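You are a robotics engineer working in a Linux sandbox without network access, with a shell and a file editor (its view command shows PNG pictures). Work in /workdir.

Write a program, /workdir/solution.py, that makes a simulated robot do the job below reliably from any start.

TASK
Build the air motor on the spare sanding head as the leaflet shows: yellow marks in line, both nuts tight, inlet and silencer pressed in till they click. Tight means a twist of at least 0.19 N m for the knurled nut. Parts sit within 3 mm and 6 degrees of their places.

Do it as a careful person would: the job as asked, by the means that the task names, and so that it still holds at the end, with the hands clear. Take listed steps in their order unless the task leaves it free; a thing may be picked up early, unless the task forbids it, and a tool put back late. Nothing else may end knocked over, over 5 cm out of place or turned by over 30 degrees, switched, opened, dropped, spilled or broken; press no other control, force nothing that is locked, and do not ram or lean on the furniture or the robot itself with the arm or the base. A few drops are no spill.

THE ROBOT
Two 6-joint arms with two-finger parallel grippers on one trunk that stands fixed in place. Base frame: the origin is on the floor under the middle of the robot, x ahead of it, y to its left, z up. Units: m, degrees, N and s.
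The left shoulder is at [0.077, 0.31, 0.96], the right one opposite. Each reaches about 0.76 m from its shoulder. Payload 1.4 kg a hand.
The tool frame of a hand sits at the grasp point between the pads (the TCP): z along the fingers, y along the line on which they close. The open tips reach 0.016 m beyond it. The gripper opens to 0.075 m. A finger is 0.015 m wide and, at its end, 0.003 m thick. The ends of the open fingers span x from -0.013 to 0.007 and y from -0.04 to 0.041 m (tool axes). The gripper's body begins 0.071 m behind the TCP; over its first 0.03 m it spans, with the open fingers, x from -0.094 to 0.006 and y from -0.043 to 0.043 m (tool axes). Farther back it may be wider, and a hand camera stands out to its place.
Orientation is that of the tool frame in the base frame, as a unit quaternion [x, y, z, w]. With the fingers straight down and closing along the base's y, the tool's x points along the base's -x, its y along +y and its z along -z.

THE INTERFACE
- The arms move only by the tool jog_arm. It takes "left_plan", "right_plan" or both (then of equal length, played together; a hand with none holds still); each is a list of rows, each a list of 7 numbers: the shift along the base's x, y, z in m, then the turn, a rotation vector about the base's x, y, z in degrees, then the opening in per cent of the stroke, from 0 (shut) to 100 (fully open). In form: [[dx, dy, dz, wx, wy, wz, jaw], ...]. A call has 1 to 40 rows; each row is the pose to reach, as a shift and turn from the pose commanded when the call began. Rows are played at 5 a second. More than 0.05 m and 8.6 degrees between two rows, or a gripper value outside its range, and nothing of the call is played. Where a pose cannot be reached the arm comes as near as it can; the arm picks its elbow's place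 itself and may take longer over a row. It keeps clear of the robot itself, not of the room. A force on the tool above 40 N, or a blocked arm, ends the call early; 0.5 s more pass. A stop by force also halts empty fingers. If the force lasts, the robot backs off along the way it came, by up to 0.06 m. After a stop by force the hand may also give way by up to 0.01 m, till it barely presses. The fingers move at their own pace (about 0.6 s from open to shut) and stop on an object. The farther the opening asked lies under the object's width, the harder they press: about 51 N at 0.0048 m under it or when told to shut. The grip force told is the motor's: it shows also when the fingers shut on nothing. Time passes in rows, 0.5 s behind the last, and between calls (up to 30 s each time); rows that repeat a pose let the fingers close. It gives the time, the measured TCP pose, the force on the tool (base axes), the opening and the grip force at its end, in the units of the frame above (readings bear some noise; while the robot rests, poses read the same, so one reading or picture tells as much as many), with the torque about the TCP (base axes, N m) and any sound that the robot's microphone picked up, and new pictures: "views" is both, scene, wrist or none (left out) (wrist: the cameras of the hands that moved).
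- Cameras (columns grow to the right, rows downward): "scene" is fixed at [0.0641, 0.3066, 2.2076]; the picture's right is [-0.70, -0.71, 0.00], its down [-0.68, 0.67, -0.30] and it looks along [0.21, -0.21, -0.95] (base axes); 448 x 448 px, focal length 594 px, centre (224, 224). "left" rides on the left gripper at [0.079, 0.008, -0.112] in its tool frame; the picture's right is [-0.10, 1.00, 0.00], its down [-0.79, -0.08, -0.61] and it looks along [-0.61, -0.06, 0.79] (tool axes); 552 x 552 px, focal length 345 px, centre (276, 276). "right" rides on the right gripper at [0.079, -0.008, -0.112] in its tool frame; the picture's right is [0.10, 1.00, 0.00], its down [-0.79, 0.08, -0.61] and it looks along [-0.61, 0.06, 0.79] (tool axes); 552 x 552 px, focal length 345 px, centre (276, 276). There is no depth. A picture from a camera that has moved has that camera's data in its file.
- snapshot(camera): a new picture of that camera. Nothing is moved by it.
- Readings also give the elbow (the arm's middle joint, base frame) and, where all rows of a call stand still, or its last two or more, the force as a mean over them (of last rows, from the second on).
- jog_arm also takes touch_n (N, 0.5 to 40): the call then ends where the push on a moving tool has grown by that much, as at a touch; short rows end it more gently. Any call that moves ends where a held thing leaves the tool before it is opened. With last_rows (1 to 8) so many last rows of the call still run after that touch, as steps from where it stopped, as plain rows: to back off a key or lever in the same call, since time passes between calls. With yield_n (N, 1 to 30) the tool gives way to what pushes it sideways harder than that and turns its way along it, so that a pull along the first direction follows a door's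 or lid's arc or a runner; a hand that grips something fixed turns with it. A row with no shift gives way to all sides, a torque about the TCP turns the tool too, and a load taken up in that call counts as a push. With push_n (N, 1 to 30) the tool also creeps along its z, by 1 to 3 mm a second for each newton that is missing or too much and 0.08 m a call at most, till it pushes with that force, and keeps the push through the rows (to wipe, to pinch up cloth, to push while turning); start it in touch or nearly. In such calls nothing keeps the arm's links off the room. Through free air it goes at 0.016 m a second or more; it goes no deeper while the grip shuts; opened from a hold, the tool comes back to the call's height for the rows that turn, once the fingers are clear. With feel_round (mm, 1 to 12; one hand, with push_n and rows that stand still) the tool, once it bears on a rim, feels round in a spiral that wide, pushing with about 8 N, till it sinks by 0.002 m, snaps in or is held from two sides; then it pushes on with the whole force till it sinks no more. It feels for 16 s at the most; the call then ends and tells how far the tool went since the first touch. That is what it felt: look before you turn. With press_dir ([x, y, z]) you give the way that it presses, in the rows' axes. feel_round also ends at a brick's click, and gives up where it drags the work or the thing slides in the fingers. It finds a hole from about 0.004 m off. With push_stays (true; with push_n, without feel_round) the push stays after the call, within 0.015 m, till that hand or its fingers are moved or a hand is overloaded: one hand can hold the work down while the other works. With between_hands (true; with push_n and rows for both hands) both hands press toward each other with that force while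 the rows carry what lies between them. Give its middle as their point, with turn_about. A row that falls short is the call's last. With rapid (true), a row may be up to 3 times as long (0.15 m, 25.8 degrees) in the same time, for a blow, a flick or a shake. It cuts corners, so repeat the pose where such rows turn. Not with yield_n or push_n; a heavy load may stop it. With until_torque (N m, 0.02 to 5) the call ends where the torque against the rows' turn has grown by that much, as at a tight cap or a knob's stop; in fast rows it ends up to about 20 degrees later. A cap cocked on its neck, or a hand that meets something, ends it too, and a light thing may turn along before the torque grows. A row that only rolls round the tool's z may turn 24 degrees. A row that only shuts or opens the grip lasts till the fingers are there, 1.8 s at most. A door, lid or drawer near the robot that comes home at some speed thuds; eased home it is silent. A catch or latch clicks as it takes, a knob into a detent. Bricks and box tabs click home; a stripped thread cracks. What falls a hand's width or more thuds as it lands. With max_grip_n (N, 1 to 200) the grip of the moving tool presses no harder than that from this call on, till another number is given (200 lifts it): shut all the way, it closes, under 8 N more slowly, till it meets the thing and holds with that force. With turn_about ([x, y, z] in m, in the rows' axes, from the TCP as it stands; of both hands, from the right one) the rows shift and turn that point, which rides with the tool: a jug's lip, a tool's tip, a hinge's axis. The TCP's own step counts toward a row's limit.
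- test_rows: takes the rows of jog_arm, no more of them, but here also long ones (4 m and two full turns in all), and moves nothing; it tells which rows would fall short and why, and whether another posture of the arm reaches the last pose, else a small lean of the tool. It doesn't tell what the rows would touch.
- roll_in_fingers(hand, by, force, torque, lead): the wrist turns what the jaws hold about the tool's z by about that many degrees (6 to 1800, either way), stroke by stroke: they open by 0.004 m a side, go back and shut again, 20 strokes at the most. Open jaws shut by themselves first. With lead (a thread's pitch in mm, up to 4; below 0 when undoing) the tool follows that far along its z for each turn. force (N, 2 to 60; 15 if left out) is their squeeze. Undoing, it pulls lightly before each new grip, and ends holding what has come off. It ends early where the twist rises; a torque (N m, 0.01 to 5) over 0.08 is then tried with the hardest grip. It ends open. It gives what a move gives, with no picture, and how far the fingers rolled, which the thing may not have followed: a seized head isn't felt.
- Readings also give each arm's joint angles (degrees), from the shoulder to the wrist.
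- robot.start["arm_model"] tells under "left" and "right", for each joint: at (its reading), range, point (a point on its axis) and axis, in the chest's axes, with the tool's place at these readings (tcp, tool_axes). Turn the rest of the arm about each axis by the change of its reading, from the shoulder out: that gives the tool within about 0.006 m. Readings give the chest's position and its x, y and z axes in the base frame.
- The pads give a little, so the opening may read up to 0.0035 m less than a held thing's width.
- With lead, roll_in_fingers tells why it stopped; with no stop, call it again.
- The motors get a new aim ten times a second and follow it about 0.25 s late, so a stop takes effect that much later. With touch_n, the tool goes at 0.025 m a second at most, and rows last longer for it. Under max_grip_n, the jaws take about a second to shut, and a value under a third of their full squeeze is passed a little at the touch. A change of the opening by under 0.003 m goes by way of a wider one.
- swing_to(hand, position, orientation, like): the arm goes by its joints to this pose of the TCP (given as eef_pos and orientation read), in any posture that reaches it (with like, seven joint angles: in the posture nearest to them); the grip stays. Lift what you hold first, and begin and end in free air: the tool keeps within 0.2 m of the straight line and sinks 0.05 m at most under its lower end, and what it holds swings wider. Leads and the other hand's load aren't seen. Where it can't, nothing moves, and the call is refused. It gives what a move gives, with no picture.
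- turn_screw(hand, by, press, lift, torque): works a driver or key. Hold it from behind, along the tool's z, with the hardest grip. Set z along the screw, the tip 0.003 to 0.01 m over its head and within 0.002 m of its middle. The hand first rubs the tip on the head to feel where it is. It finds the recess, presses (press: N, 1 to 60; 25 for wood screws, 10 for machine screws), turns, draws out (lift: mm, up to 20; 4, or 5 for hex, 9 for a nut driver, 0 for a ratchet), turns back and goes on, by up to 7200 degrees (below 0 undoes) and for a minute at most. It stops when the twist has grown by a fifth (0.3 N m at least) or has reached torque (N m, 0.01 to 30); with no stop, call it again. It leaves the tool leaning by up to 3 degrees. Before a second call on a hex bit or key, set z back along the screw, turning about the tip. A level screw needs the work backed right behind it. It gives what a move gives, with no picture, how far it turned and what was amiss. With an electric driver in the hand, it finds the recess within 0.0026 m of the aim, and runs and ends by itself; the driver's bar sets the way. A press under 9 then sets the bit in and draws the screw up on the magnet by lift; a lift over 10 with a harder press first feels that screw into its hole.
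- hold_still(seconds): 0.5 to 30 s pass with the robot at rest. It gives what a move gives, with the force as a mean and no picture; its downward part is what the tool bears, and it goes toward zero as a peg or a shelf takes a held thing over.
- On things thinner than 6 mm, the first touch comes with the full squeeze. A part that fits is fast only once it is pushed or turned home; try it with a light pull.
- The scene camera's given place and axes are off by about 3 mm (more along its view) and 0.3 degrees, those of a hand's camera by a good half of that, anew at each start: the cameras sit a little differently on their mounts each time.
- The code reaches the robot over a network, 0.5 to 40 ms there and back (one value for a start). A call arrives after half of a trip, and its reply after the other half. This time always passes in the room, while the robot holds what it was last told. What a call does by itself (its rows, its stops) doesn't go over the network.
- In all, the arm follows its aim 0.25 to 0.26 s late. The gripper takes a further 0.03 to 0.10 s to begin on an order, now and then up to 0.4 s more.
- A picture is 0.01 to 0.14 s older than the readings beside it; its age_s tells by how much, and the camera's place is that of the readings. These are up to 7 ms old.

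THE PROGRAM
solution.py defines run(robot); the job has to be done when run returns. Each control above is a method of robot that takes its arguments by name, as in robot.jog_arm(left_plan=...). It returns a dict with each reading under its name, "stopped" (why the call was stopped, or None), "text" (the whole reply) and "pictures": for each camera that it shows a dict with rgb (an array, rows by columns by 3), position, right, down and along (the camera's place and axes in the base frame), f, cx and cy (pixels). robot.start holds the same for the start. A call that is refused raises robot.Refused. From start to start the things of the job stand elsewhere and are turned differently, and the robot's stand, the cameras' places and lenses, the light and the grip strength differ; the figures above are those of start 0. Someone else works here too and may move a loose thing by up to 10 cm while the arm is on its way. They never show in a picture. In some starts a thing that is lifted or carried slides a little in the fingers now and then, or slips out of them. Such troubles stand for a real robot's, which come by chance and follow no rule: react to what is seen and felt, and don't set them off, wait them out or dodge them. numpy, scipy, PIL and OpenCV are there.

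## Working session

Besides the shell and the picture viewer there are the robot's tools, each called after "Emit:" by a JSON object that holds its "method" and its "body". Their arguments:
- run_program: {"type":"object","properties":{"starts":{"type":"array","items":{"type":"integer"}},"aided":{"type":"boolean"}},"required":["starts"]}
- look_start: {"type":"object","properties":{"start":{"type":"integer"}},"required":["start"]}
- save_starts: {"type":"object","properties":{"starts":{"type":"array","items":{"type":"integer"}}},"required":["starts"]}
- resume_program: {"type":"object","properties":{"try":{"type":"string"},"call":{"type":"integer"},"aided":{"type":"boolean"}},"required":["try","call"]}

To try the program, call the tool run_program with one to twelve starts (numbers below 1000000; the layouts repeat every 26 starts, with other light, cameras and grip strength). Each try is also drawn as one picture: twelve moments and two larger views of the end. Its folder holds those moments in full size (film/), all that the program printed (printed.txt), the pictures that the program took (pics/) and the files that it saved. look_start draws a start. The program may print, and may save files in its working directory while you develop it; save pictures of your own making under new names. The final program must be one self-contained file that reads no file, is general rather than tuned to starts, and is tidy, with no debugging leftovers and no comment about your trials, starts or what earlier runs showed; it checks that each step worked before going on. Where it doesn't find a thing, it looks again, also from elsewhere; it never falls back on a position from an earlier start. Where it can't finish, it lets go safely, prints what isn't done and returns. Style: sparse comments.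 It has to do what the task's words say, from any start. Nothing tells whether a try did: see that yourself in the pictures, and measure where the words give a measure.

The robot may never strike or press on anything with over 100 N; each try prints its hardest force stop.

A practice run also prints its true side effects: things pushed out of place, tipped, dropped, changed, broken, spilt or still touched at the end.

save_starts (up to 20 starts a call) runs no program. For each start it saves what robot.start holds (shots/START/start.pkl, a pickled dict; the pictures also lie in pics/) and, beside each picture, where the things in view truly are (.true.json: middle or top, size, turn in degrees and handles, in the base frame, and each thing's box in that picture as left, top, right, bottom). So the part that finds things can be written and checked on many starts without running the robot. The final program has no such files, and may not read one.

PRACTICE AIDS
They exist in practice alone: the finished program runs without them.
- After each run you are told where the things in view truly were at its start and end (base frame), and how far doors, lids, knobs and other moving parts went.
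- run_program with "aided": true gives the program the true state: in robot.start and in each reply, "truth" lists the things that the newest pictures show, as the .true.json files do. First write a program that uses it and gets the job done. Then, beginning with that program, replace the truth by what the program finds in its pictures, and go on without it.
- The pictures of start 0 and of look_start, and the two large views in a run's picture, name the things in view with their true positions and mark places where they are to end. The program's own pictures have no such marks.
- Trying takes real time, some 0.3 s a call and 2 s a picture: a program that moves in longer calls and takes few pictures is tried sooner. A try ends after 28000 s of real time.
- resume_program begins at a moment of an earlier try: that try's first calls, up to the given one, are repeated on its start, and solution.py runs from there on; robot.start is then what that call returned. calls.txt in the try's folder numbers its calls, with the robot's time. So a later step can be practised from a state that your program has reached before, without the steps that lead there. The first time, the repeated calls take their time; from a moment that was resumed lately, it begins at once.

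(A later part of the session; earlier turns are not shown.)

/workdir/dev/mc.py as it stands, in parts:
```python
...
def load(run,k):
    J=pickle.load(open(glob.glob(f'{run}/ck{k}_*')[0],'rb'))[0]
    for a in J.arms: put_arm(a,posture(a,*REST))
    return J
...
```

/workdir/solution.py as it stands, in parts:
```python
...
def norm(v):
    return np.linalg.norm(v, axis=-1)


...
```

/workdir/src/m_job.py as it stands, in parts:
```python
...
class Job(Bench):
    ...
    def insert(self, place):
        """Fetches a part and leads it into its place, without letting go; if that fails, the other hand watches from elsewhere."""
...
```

View /tmp/chk/ends.png

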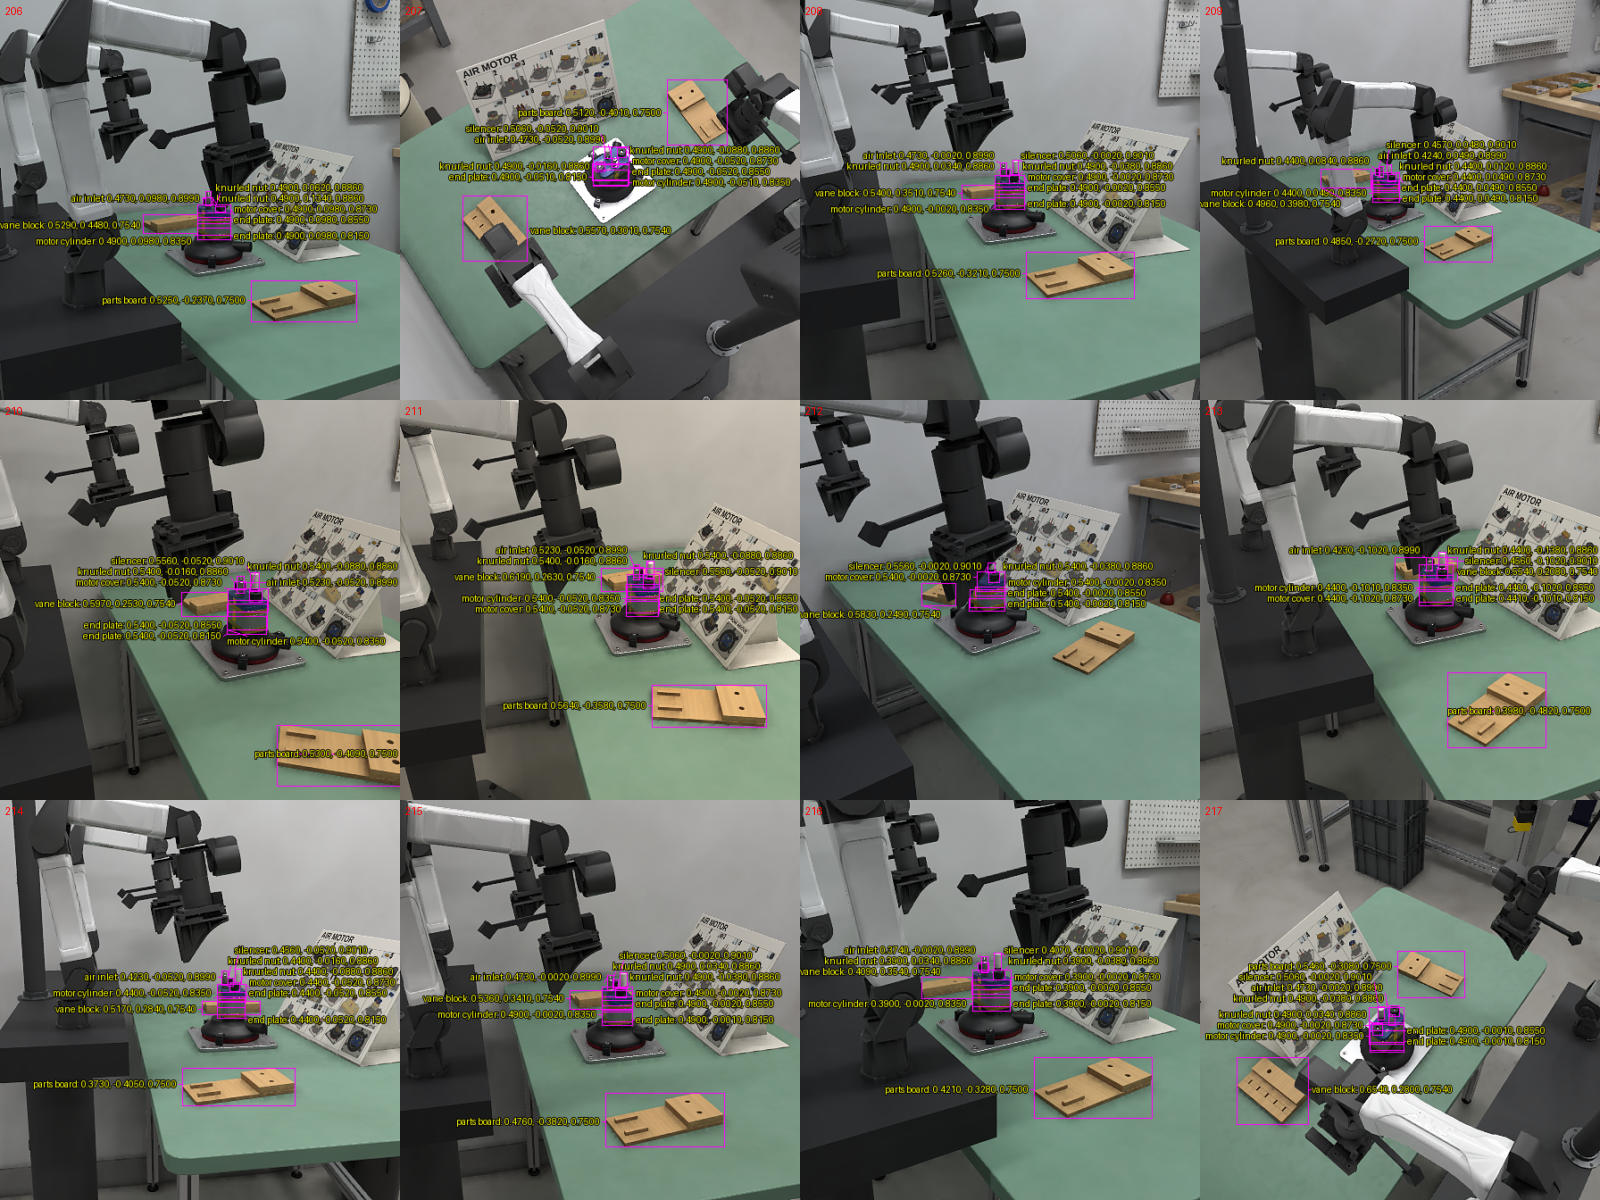

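```bash
cd /workdir && cat > /tmp/chk/v.py <<'E'
import json,glob,numpy as np,cv2,sys
heads={206:(.49,.098),207:(.49,-.052),208:(.49,-.002),209:(.44,.049),210:(.54,-.052),211:(.54,-.052),212:(.54,-.002),213:(.44,-.102),214:(.44,-.052),215:(.49,-.002),216:(.39,-.002),217:(.49,-.002)}
def crops(s,n=150):
    out=[]
    for j in sorted(glob.glob(f'runs/058_start{s}/pics/*.json'),key=lambda p:int(p.split('/')[-1].split('_')[0])):
        if 'scene' in j: continue
        c=json.load(open(j)); d=np.array([*heads[s],.85])-c['position']
        z=d@c['along']
        if z<.05 or np.linalg.norm(d)>.33 or -d[2]/np.linalg.norm(d)<.6: continue
        u=c['cx']+c['f']*(d@c['right'])/z; v=c['cy']+c['f']*(d@c['down'])/z; r=c['f']*.05/z
        if not(r*.5<u<552-r*.5 and r*.5<v<552-r*.5): continue
        im=cv2.imread(j[:-5]+'.png'); k=n/(2*r)
        cr=cv2.warpAffine(im,np.array([[k,0,-k*(u-r)],[0,k,-k*(v-r)]]),(n,n),flags=cv2.INTER_CUBIC)
        cv2.putText(cr,j.split('/')[-1][:-5],(2,12),0,.4,(0,0,255),1); out.append((j,cr))
    return out
if __name__=='__main__':
    o=crops(212,120); print(len(o))
    o=o[len(o)//4:len(o)//4+130]
    W=np.zeros((120*10,120*13,3),np.uint8)
    for i,(j,c) in enumerate(o): W[i//13*120:i//13*120+120,i%13*120:i%13*120+120]=c
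    cv2.imwrite('/tmp/chk/v212.png',W)
E
python3 /tmp/chk/v.py; sed -n 1218,1245p solution.py; sed -n 2323,2337p solution.py
```

```text
60

TABLE_CHROMA, CELL = -0.2 - 0.13j, 2.5 * MM
# Hue (degrees), saturation and lightness over the table's: the range of each.
MATERIALS = {
    "green": ((-175, -120), (0.16, 0.4), (-1, 0.4)), "wood": ((-68, -45), (0.25, 0.7), (-0.8, 1)),
    "gold": ((-97, -69), (0.25, 9), (-1, 1)), "blue": ((85, 150), (0.15, 9), (-9, 1)),
    "red": ((-28, 20), (0.15, 9), (-9, 1)), "brown": ((-60, -20), (0.3, 9), (-9, -0.45)),
    "black": ((-999, 999), (-1, 0.18), (-9, -0.35)), "white": ((-999, 999), (-1, 0.16), (-0.1, 1)),
    "metal": ((-999, 999), (-1, 0.16), (-0.9, 1)), "dim": ((-999, 999), (-1, 0.33), (-1, -0.14)),
}
# How many there are of each, its material, the height (mm) at which it is looked for, and how telling its colour is.
STOCK = {
    "leaflet": (1, "metal", 0, 0.6), "block": (1, "wood", 15, 0.4), "board": (1, "wood", 7, 0.4),
    "plate": (2, "gold", 9, 0.4), "cover": (1, "blue", 15, 0.4), "cylinder": (1, "metal", 29, 0.3),
    "rotor": (1, "black", 28, 0.3), "bearing": (2, "red", 7, 2), "nut": (2, "black", 16, 0.35),
    "silencer": (1, "white", 45, 0.35), "shaft": (1, "metal", 66, 0.2), "vane": (5, "brown", 27, 0.35),
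    "inlet": (1, "metal", 39, 0.3), "washer": (2, "metal", 1, 0.2),
}
SLOTS = {
    ("block", "vane"): [shift(x * MM, 22 * MM, 6 * MM) @ rot_z(90 * DEG) for x in range(-64, 65, 32)],
    ("block", "shaft"): [shift(40 * MM, -26.75 * MM, 6 * MM)],
    ("board", "washer"): [shift(-68 * MM, y * MM, 16 * MM) for y in (22, -22)],
}
# Where a part bears its yellow mark or its lettering.
MARKS = {"cylinder": box((-26.5, -24), (-4, 0, 4), (30,)), "cover": box((-18, -15, 15, 18), (16, 19, 22), (16,))}
# Round, bright spots that are no washers.
LOOKALIKES = {"head": SCREWS, "cover": box((-16, 16), (0,), (26.5,)), "bearing": box((0,), (0,), (8,))}
GUESSES = {"rotor": (0, 18, 36, 54), **dict.fromkeys(("block", "board", "cylinder", "cover"), (0, 180))}
    def read_rotor(self, arms=None):
        """Measures how the rotor is turned and which slots hold a vane. Returns False if a vane lies on top instead."""
        rotor, vanes = self.built("rotor")[0], self.built("vane")
        views = self.views_of_head(rotor, arms)
        for view in views:
            view.screens = [s for s in view.screens if s[0] is not SHAPES["vane"]]
        refit_mate(views, rotor)
        seats = [slot @ shift(14.8 * MM) for slot in slots_of(rotor)]
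        inside, between = brown_shares(views, rotor, [any(flat_distance(seat, v.pose) < 9.2 * MM for v in vanes) for seat in seats])
        if between.max() < 0.45:
            self.things = [t for t in self.things if t not in vanes]
            self.things += [Thing("vane", seat, built=True) for seat, brown in zip(seats, inside) if brown > 0.45]
        return between.max() < 0.45

    def recover(self, afresh=False):
```

View /tmp/chk/v212.png

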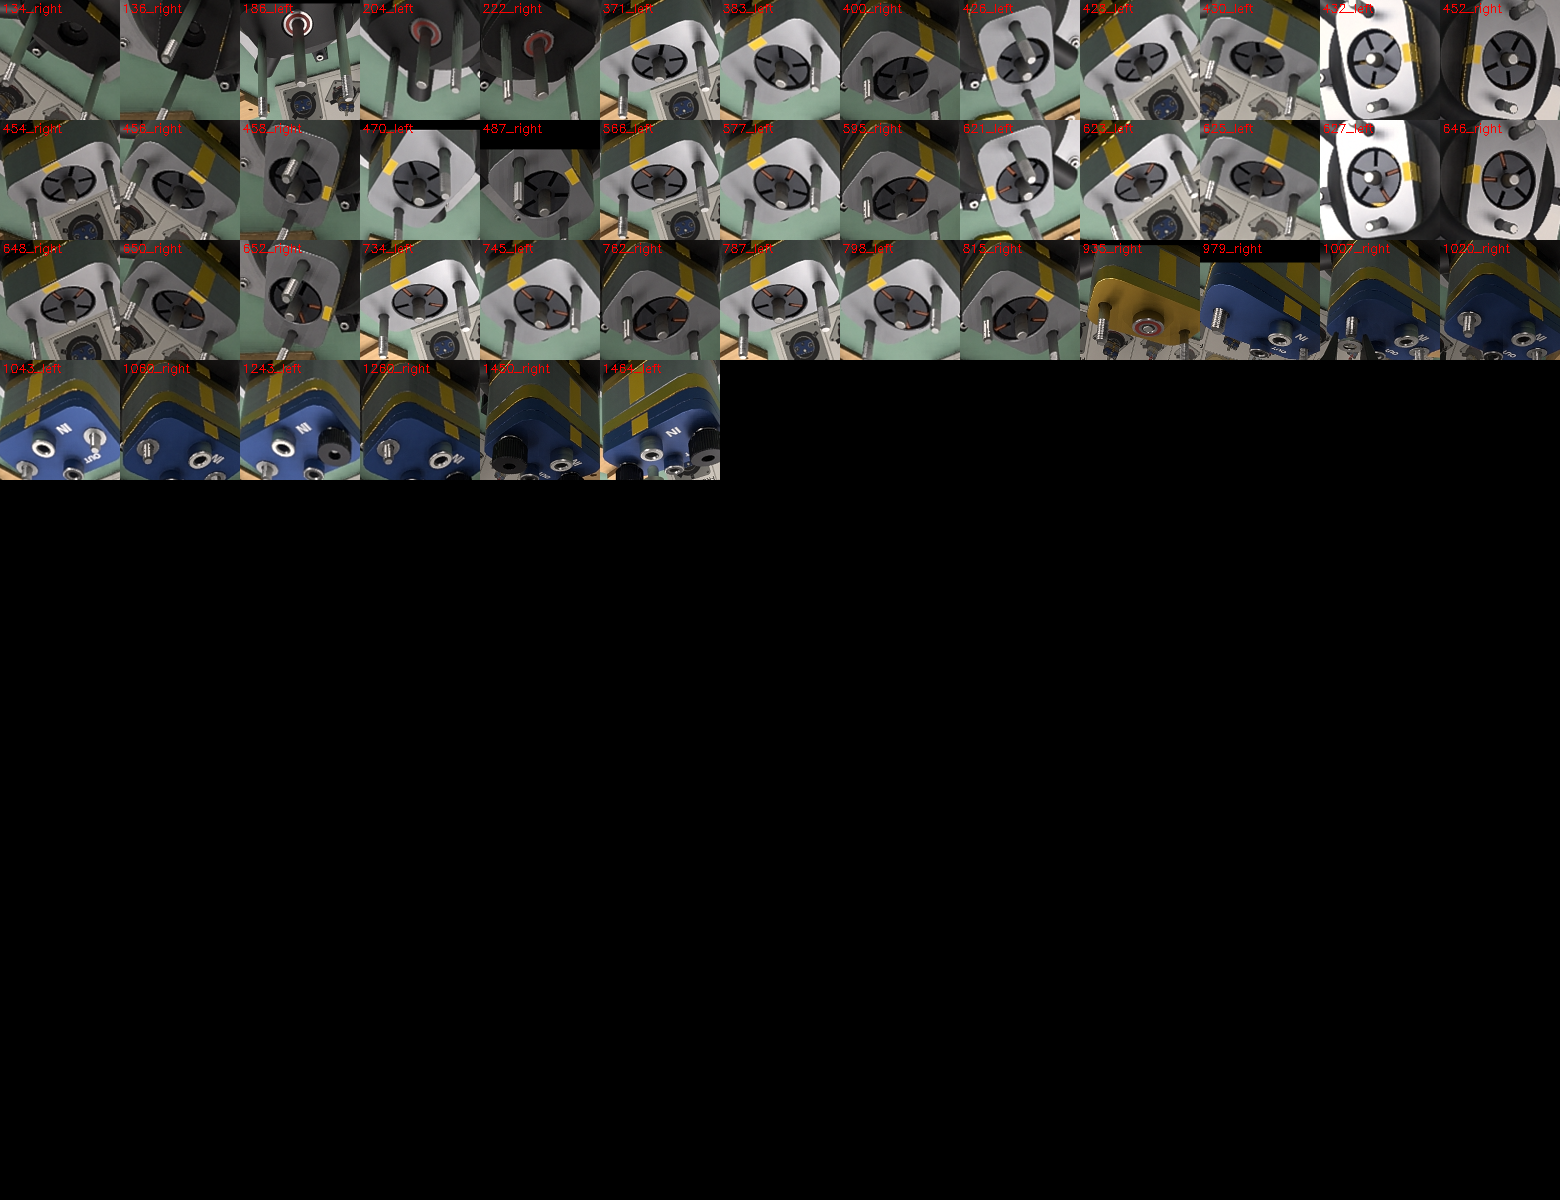

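```bash
cd /workdir && cat > /tmp/chk/v2.py <<'E'
import sys; sys.path.insert(0,'/tmp/chk')
from v import *
n=260
W=np.zeros((n*6,n*6,3),np.uint8)
for i,s in enumerate(heads):
    o=crops(s,480); keep=[]
    for j,c in o:
        m=c[110:370,110:370]; h=cv2.cvtColor(m,cv2.COLOR_BGR2HSV)
        gold=((h[...,0]>17)&(h[...,0]<35)&(h[...,1]>110)).mean(); blue=((h[...,0]>100)&(h[...,0]<125)&(h[...,1]>90)&(h[...,2]>45)).mean()
        if blue>.25 and len(keep)>20: break
        if gold<.2 and blue<.1:
            m=(255*(m/255.)**.7).astype(np.uint8); cv2.putText(m,f"{s} "+j.split('/')[-1][:-5],(2,12),0,.45,(0,0,255),1); keep.append(m)
    for k,m in enumerate(keep[-3:]): W[i//2*n:i//2*n+n,(i%2*3+k)*n:(i%2*3+k+1)*n]=m
cv2.imwrite('/tmp/chk/vanes.png',W)
E
python3 /tmp/chk/v2.py
```

```text
(no output)
```

View /tmp/chk/vanes.png

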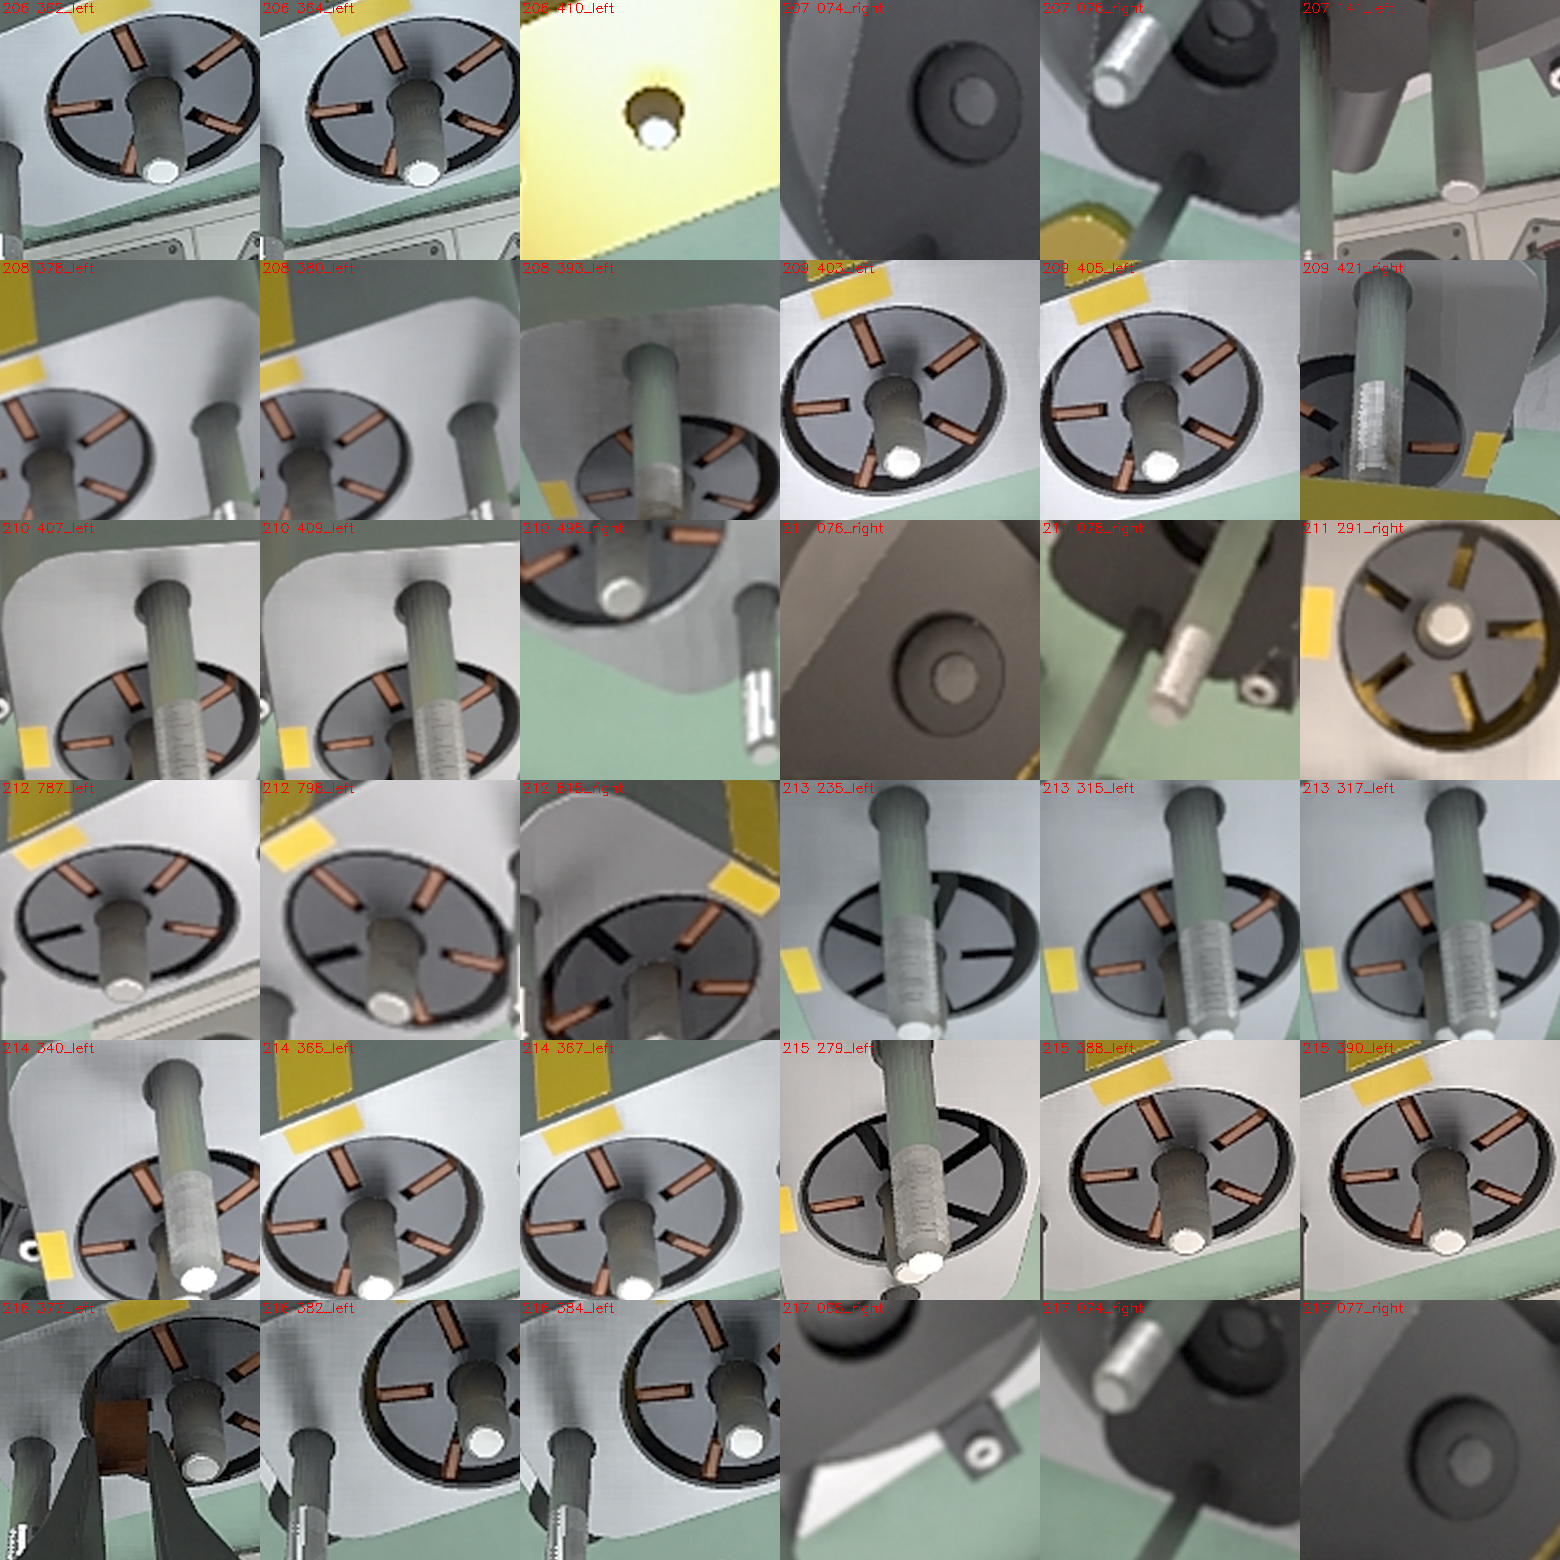

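```bash
cd /workdir && sed -i 's/-d\[2\]\/np.linalg.norm(d)<.6/-d[2]\/np.linalg.norm(d)<.42/' /tmp/chk/v.py && cat > /tmp/chk/v3.py <<'E'
import sys; sys.path.insert(0,'/tmp/chk')
from v import *
n=220; S=[207,208,210,211,212,213,217]
W=np.zeros((n*7,n*7,3),np.uint8)
for i,s in enumerate(S):
    o=crops(s,320); keep=[]
    for j,c in o:
        m=c[60:280,50:270]; h=cv2.cvtColor(m,cv2.COLOR_BGR2HSV)
        gold=((h[...,0]>17)&(h[...,0]<35)&(h[...,1]>110)).mean(); blue=((h[...,0]>100)&(h[...,0]<125)&(h[...,1]>90)&(h[...,2]>45)).mean()
        brown=((h[...,0]>4)&(h[...,0]<15)&(h[...,1]>95)&(h[...,2]>70)).mean()
        if gold<.25 and blue<.1 and .002<brown<.05:
            m=(255*(m/255.)**.7).astype(np.uint8); cv2.putText(m,f"{s} "+j.split('/')[-1][:-5],(2,12),0,.45,(0,0,255),1); keep.append(m)
    for k,m in enumerate(keep[-7:]): W[i*n:i*n+n,k*n:k*n+n]=m
cv2.imwrite('/tmp/chk/vanes2.png',W)
E
python3 /tmp/chk/v3.py
```

```text
(no output)
```

View /tmp/chk/vanes2.png

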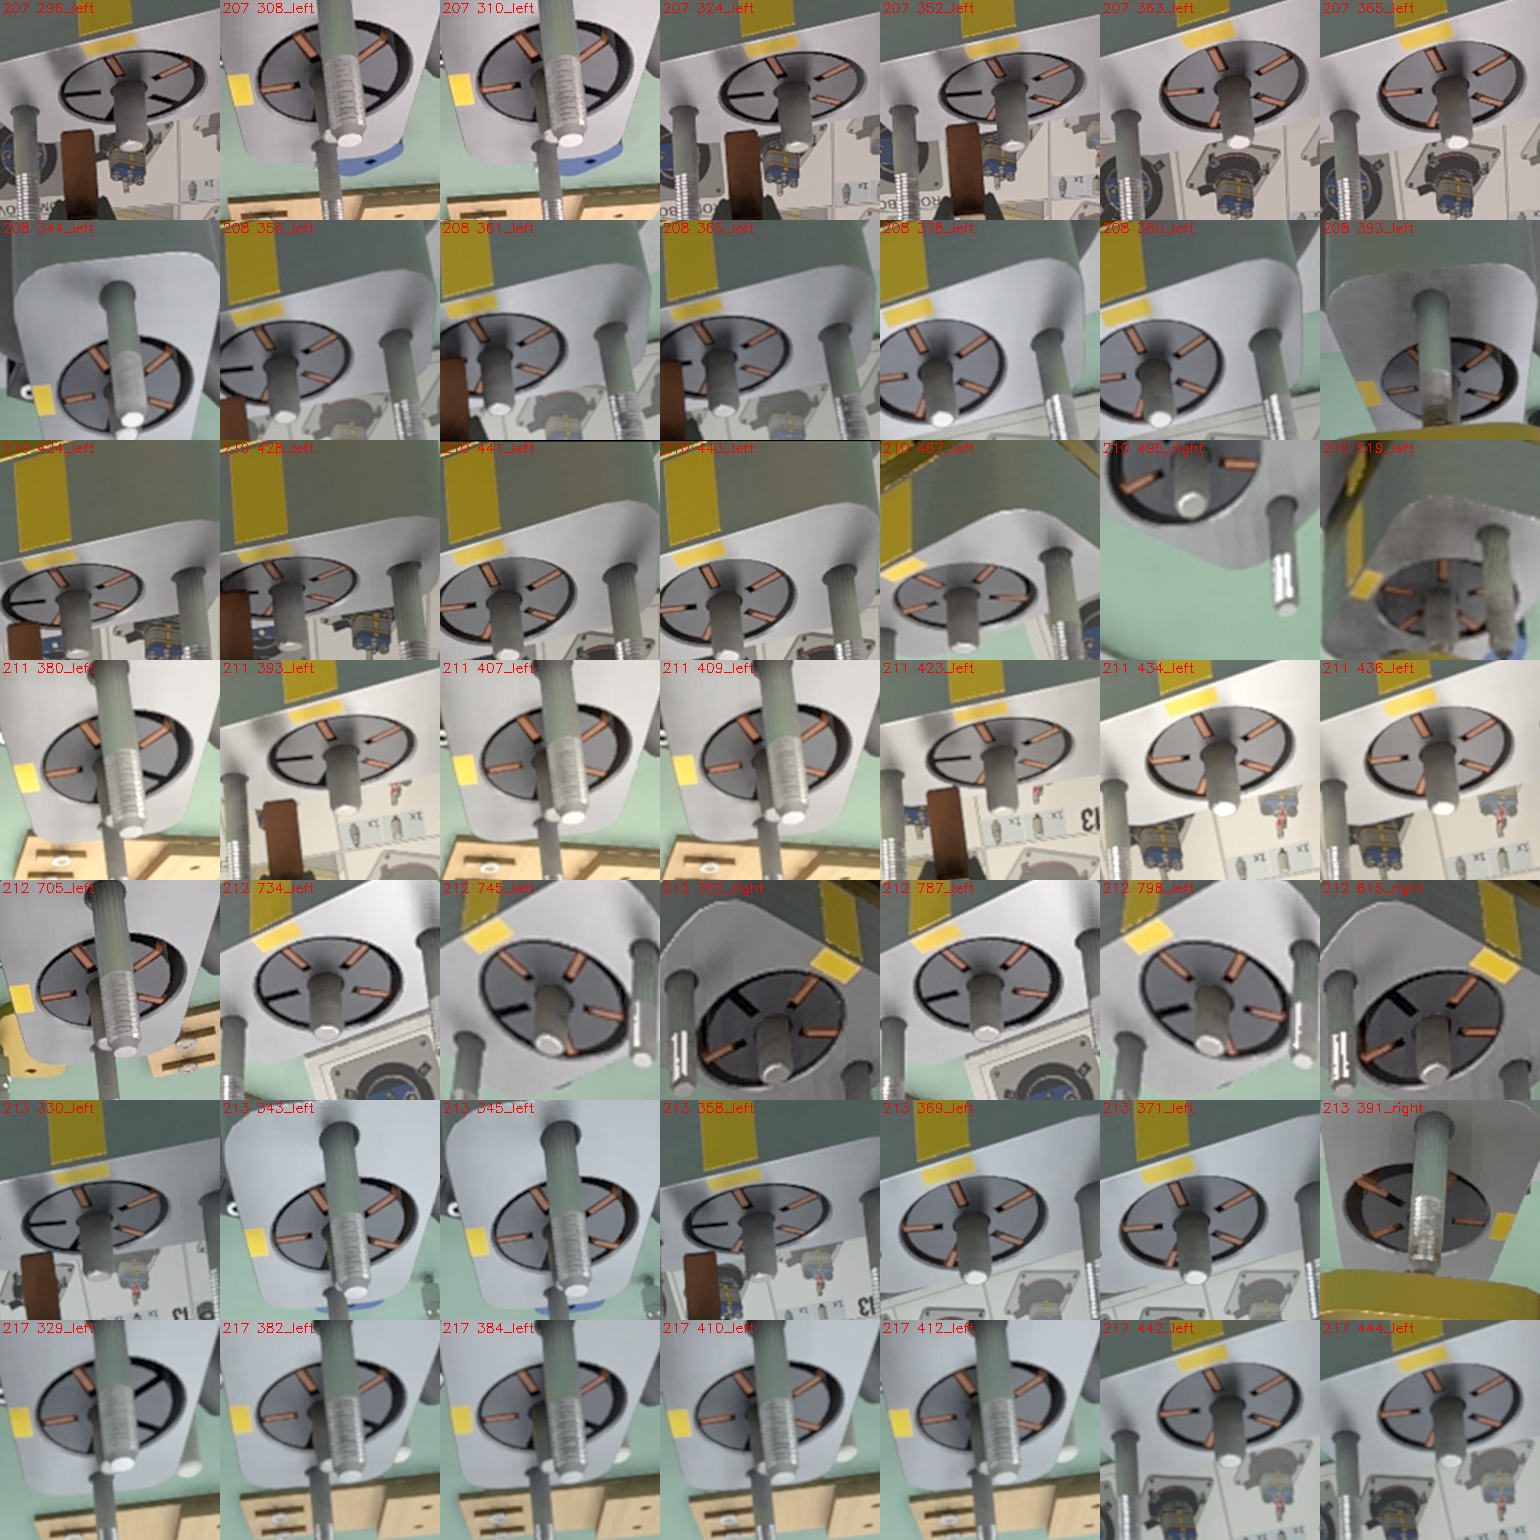

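```bash
cd /workdir && python3 - <<'E'
import glob,cv2,numpy as np
P=sorted(glob.glob('runs/058_start212/pics/*.png'),key=lambda p:int(p.split('/')[-1].split('_')[0]))
P=[p for p in P if 815<int(p.split('/')[-1].split('_')[0])<915]
print(len(P),[p.split('/')[-1] for p in P])
n=260; W=np.zeros((n*6,n*6,3),np.uint8)
for i,p in enumerate(P[:36]):
    m=cv2.resize(cv2.imread(p),(n,n),interpolation=cv2.INTER_AREA); cv2.putText(m,p.split('/')[-1][:-4],(2,12),0,.45,(0,0,255),1)
    W[i//6*n:i//6*n+n,i%6*n:i%6*n+n]=m
cv2.imwrite('/tmp/chk/s212.png',W)
E
```

```text
34 ['817_right.png', '819_right.png', '821_right.png', '825_left.png', '827_left.png', '835_left.png', '836_right.png', '839_left.png', '840_right.png', '843_left.png', '844_right.png', '846_left.png', '847_right.png', '851_left.png', '852_right.png', '853_left.png', '854_right.png', '856_right.png', '858_right.png', '866_right.png', '870_right.png', '872_right.png', '880_right.png', '883_right.png', '885_right.png', '887_right.png', '895_left.png', '896_right.png', '899_left.png', '900_right.png', '906_left.png', '907_right.png', '910_right.png', '912_right.png']
```

View /tmp/chk/s212.png

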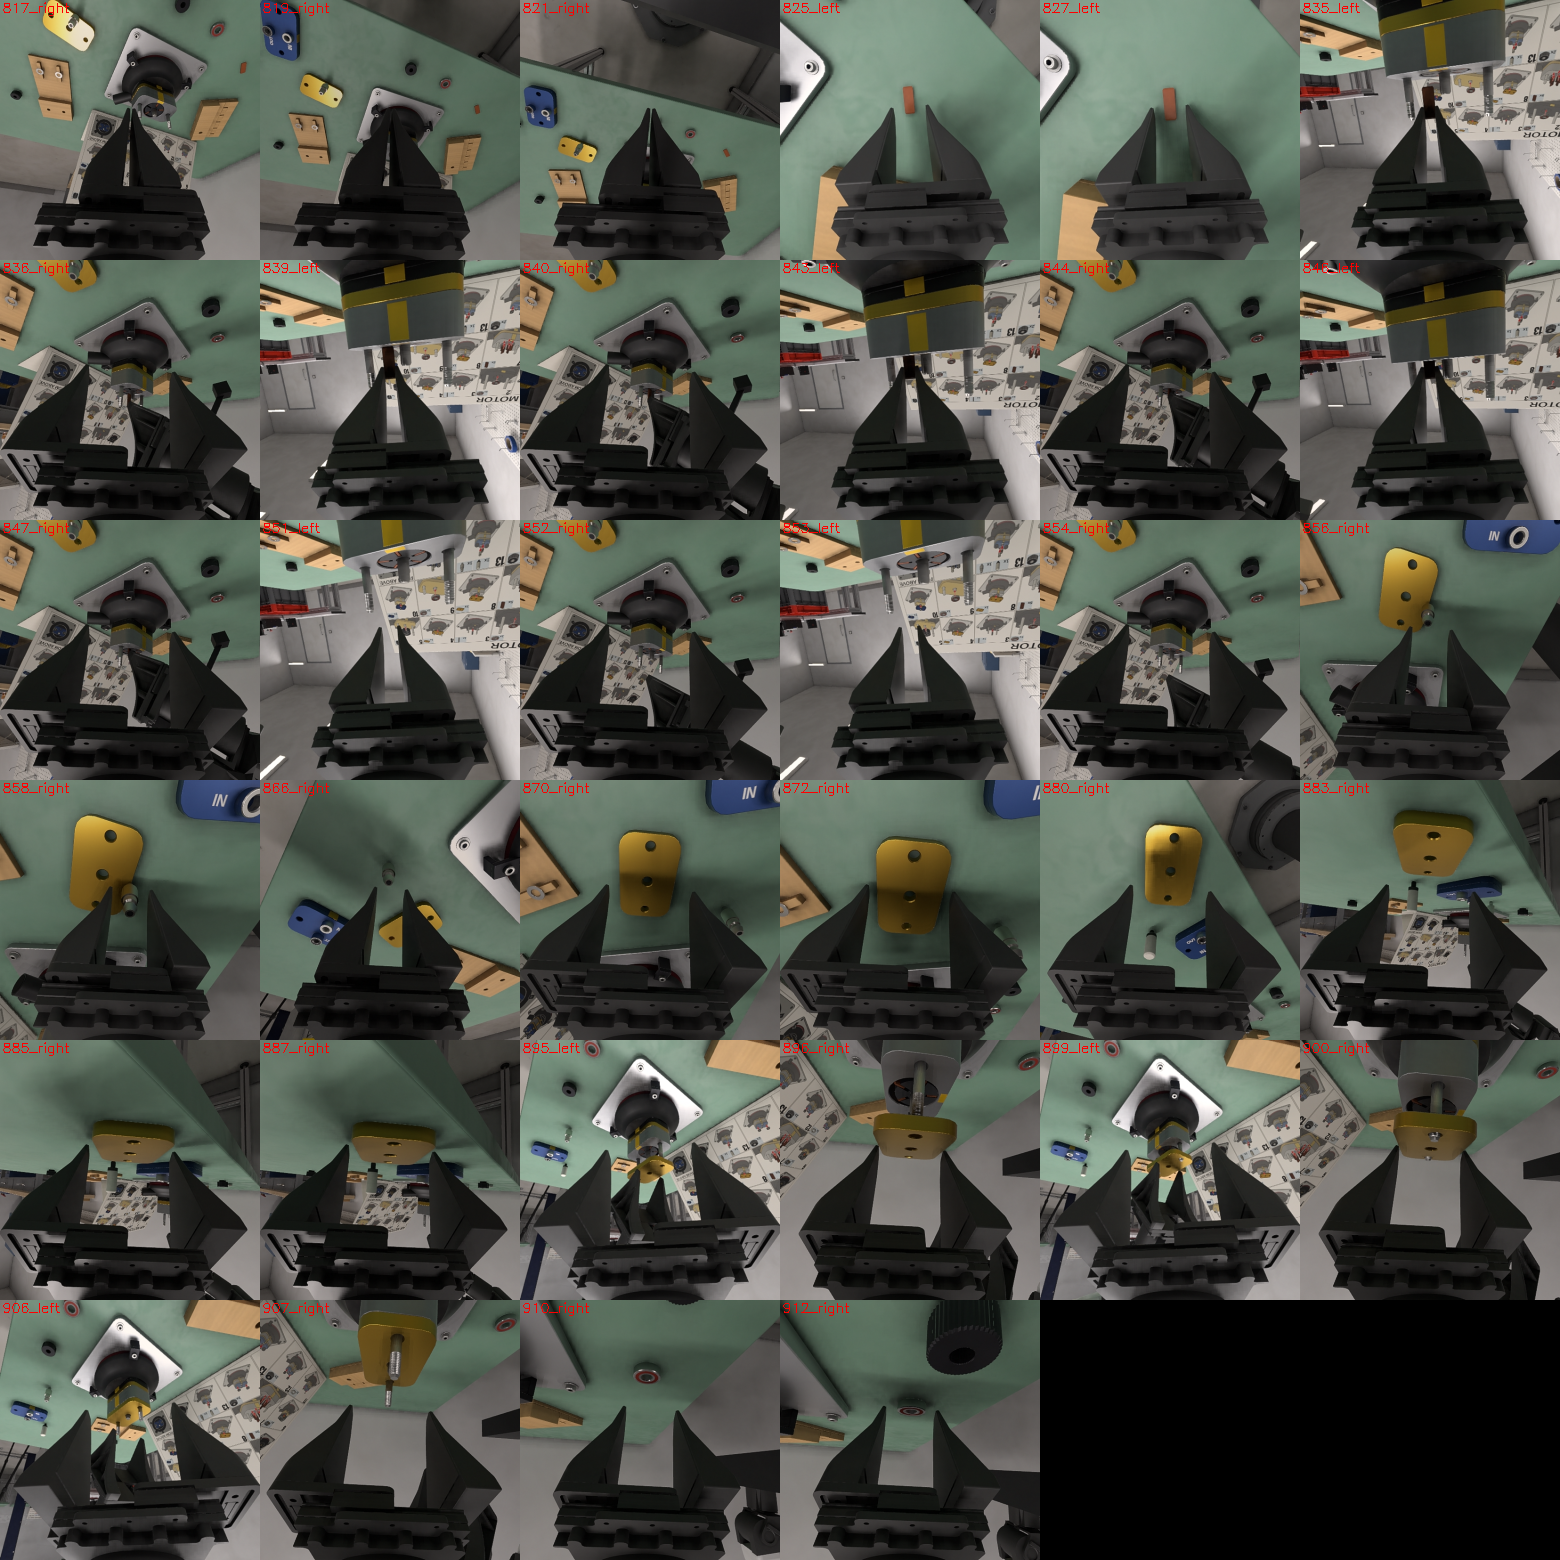

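```bash
cd /workdir && python3 - <<'E'
import cv2,numpy as np
o=[]
for n,(u,v,r) in {'853_left':(300,88,75),'896_right':(290,110,70),'895_left':(275,232,35)}.items():
    m=cv2.imread(f'runs/058_start212/pics/{n}.png')[v-r:v+r,u-r:u+r]
    o.append((255*(cv2.resize(m,(500,500),interpolation=cv2.INTER_CUBIC)/255.)**.6).astype(np.uint8))
cv2.imwrite('/tmp/chk/z212.png',np.hstack(o))
E
cmp solution.py runs/058_start212/solution.py && echo "delivered file = tested file"
```

```text
delivered file = tested file
```

View /tmp/chk/z212.png

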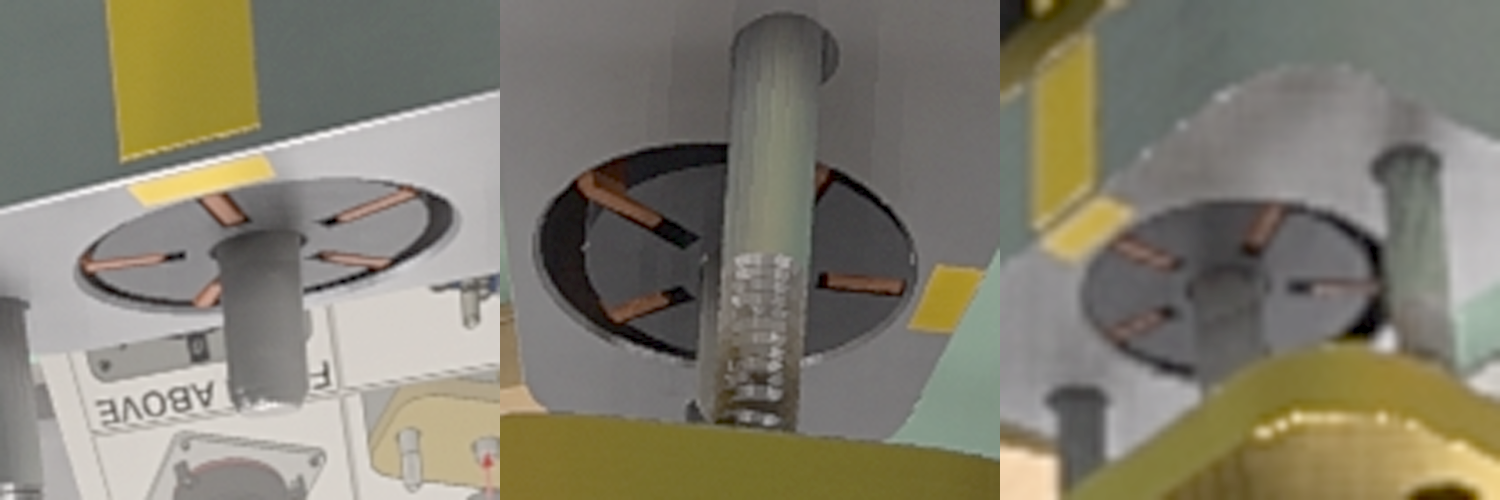

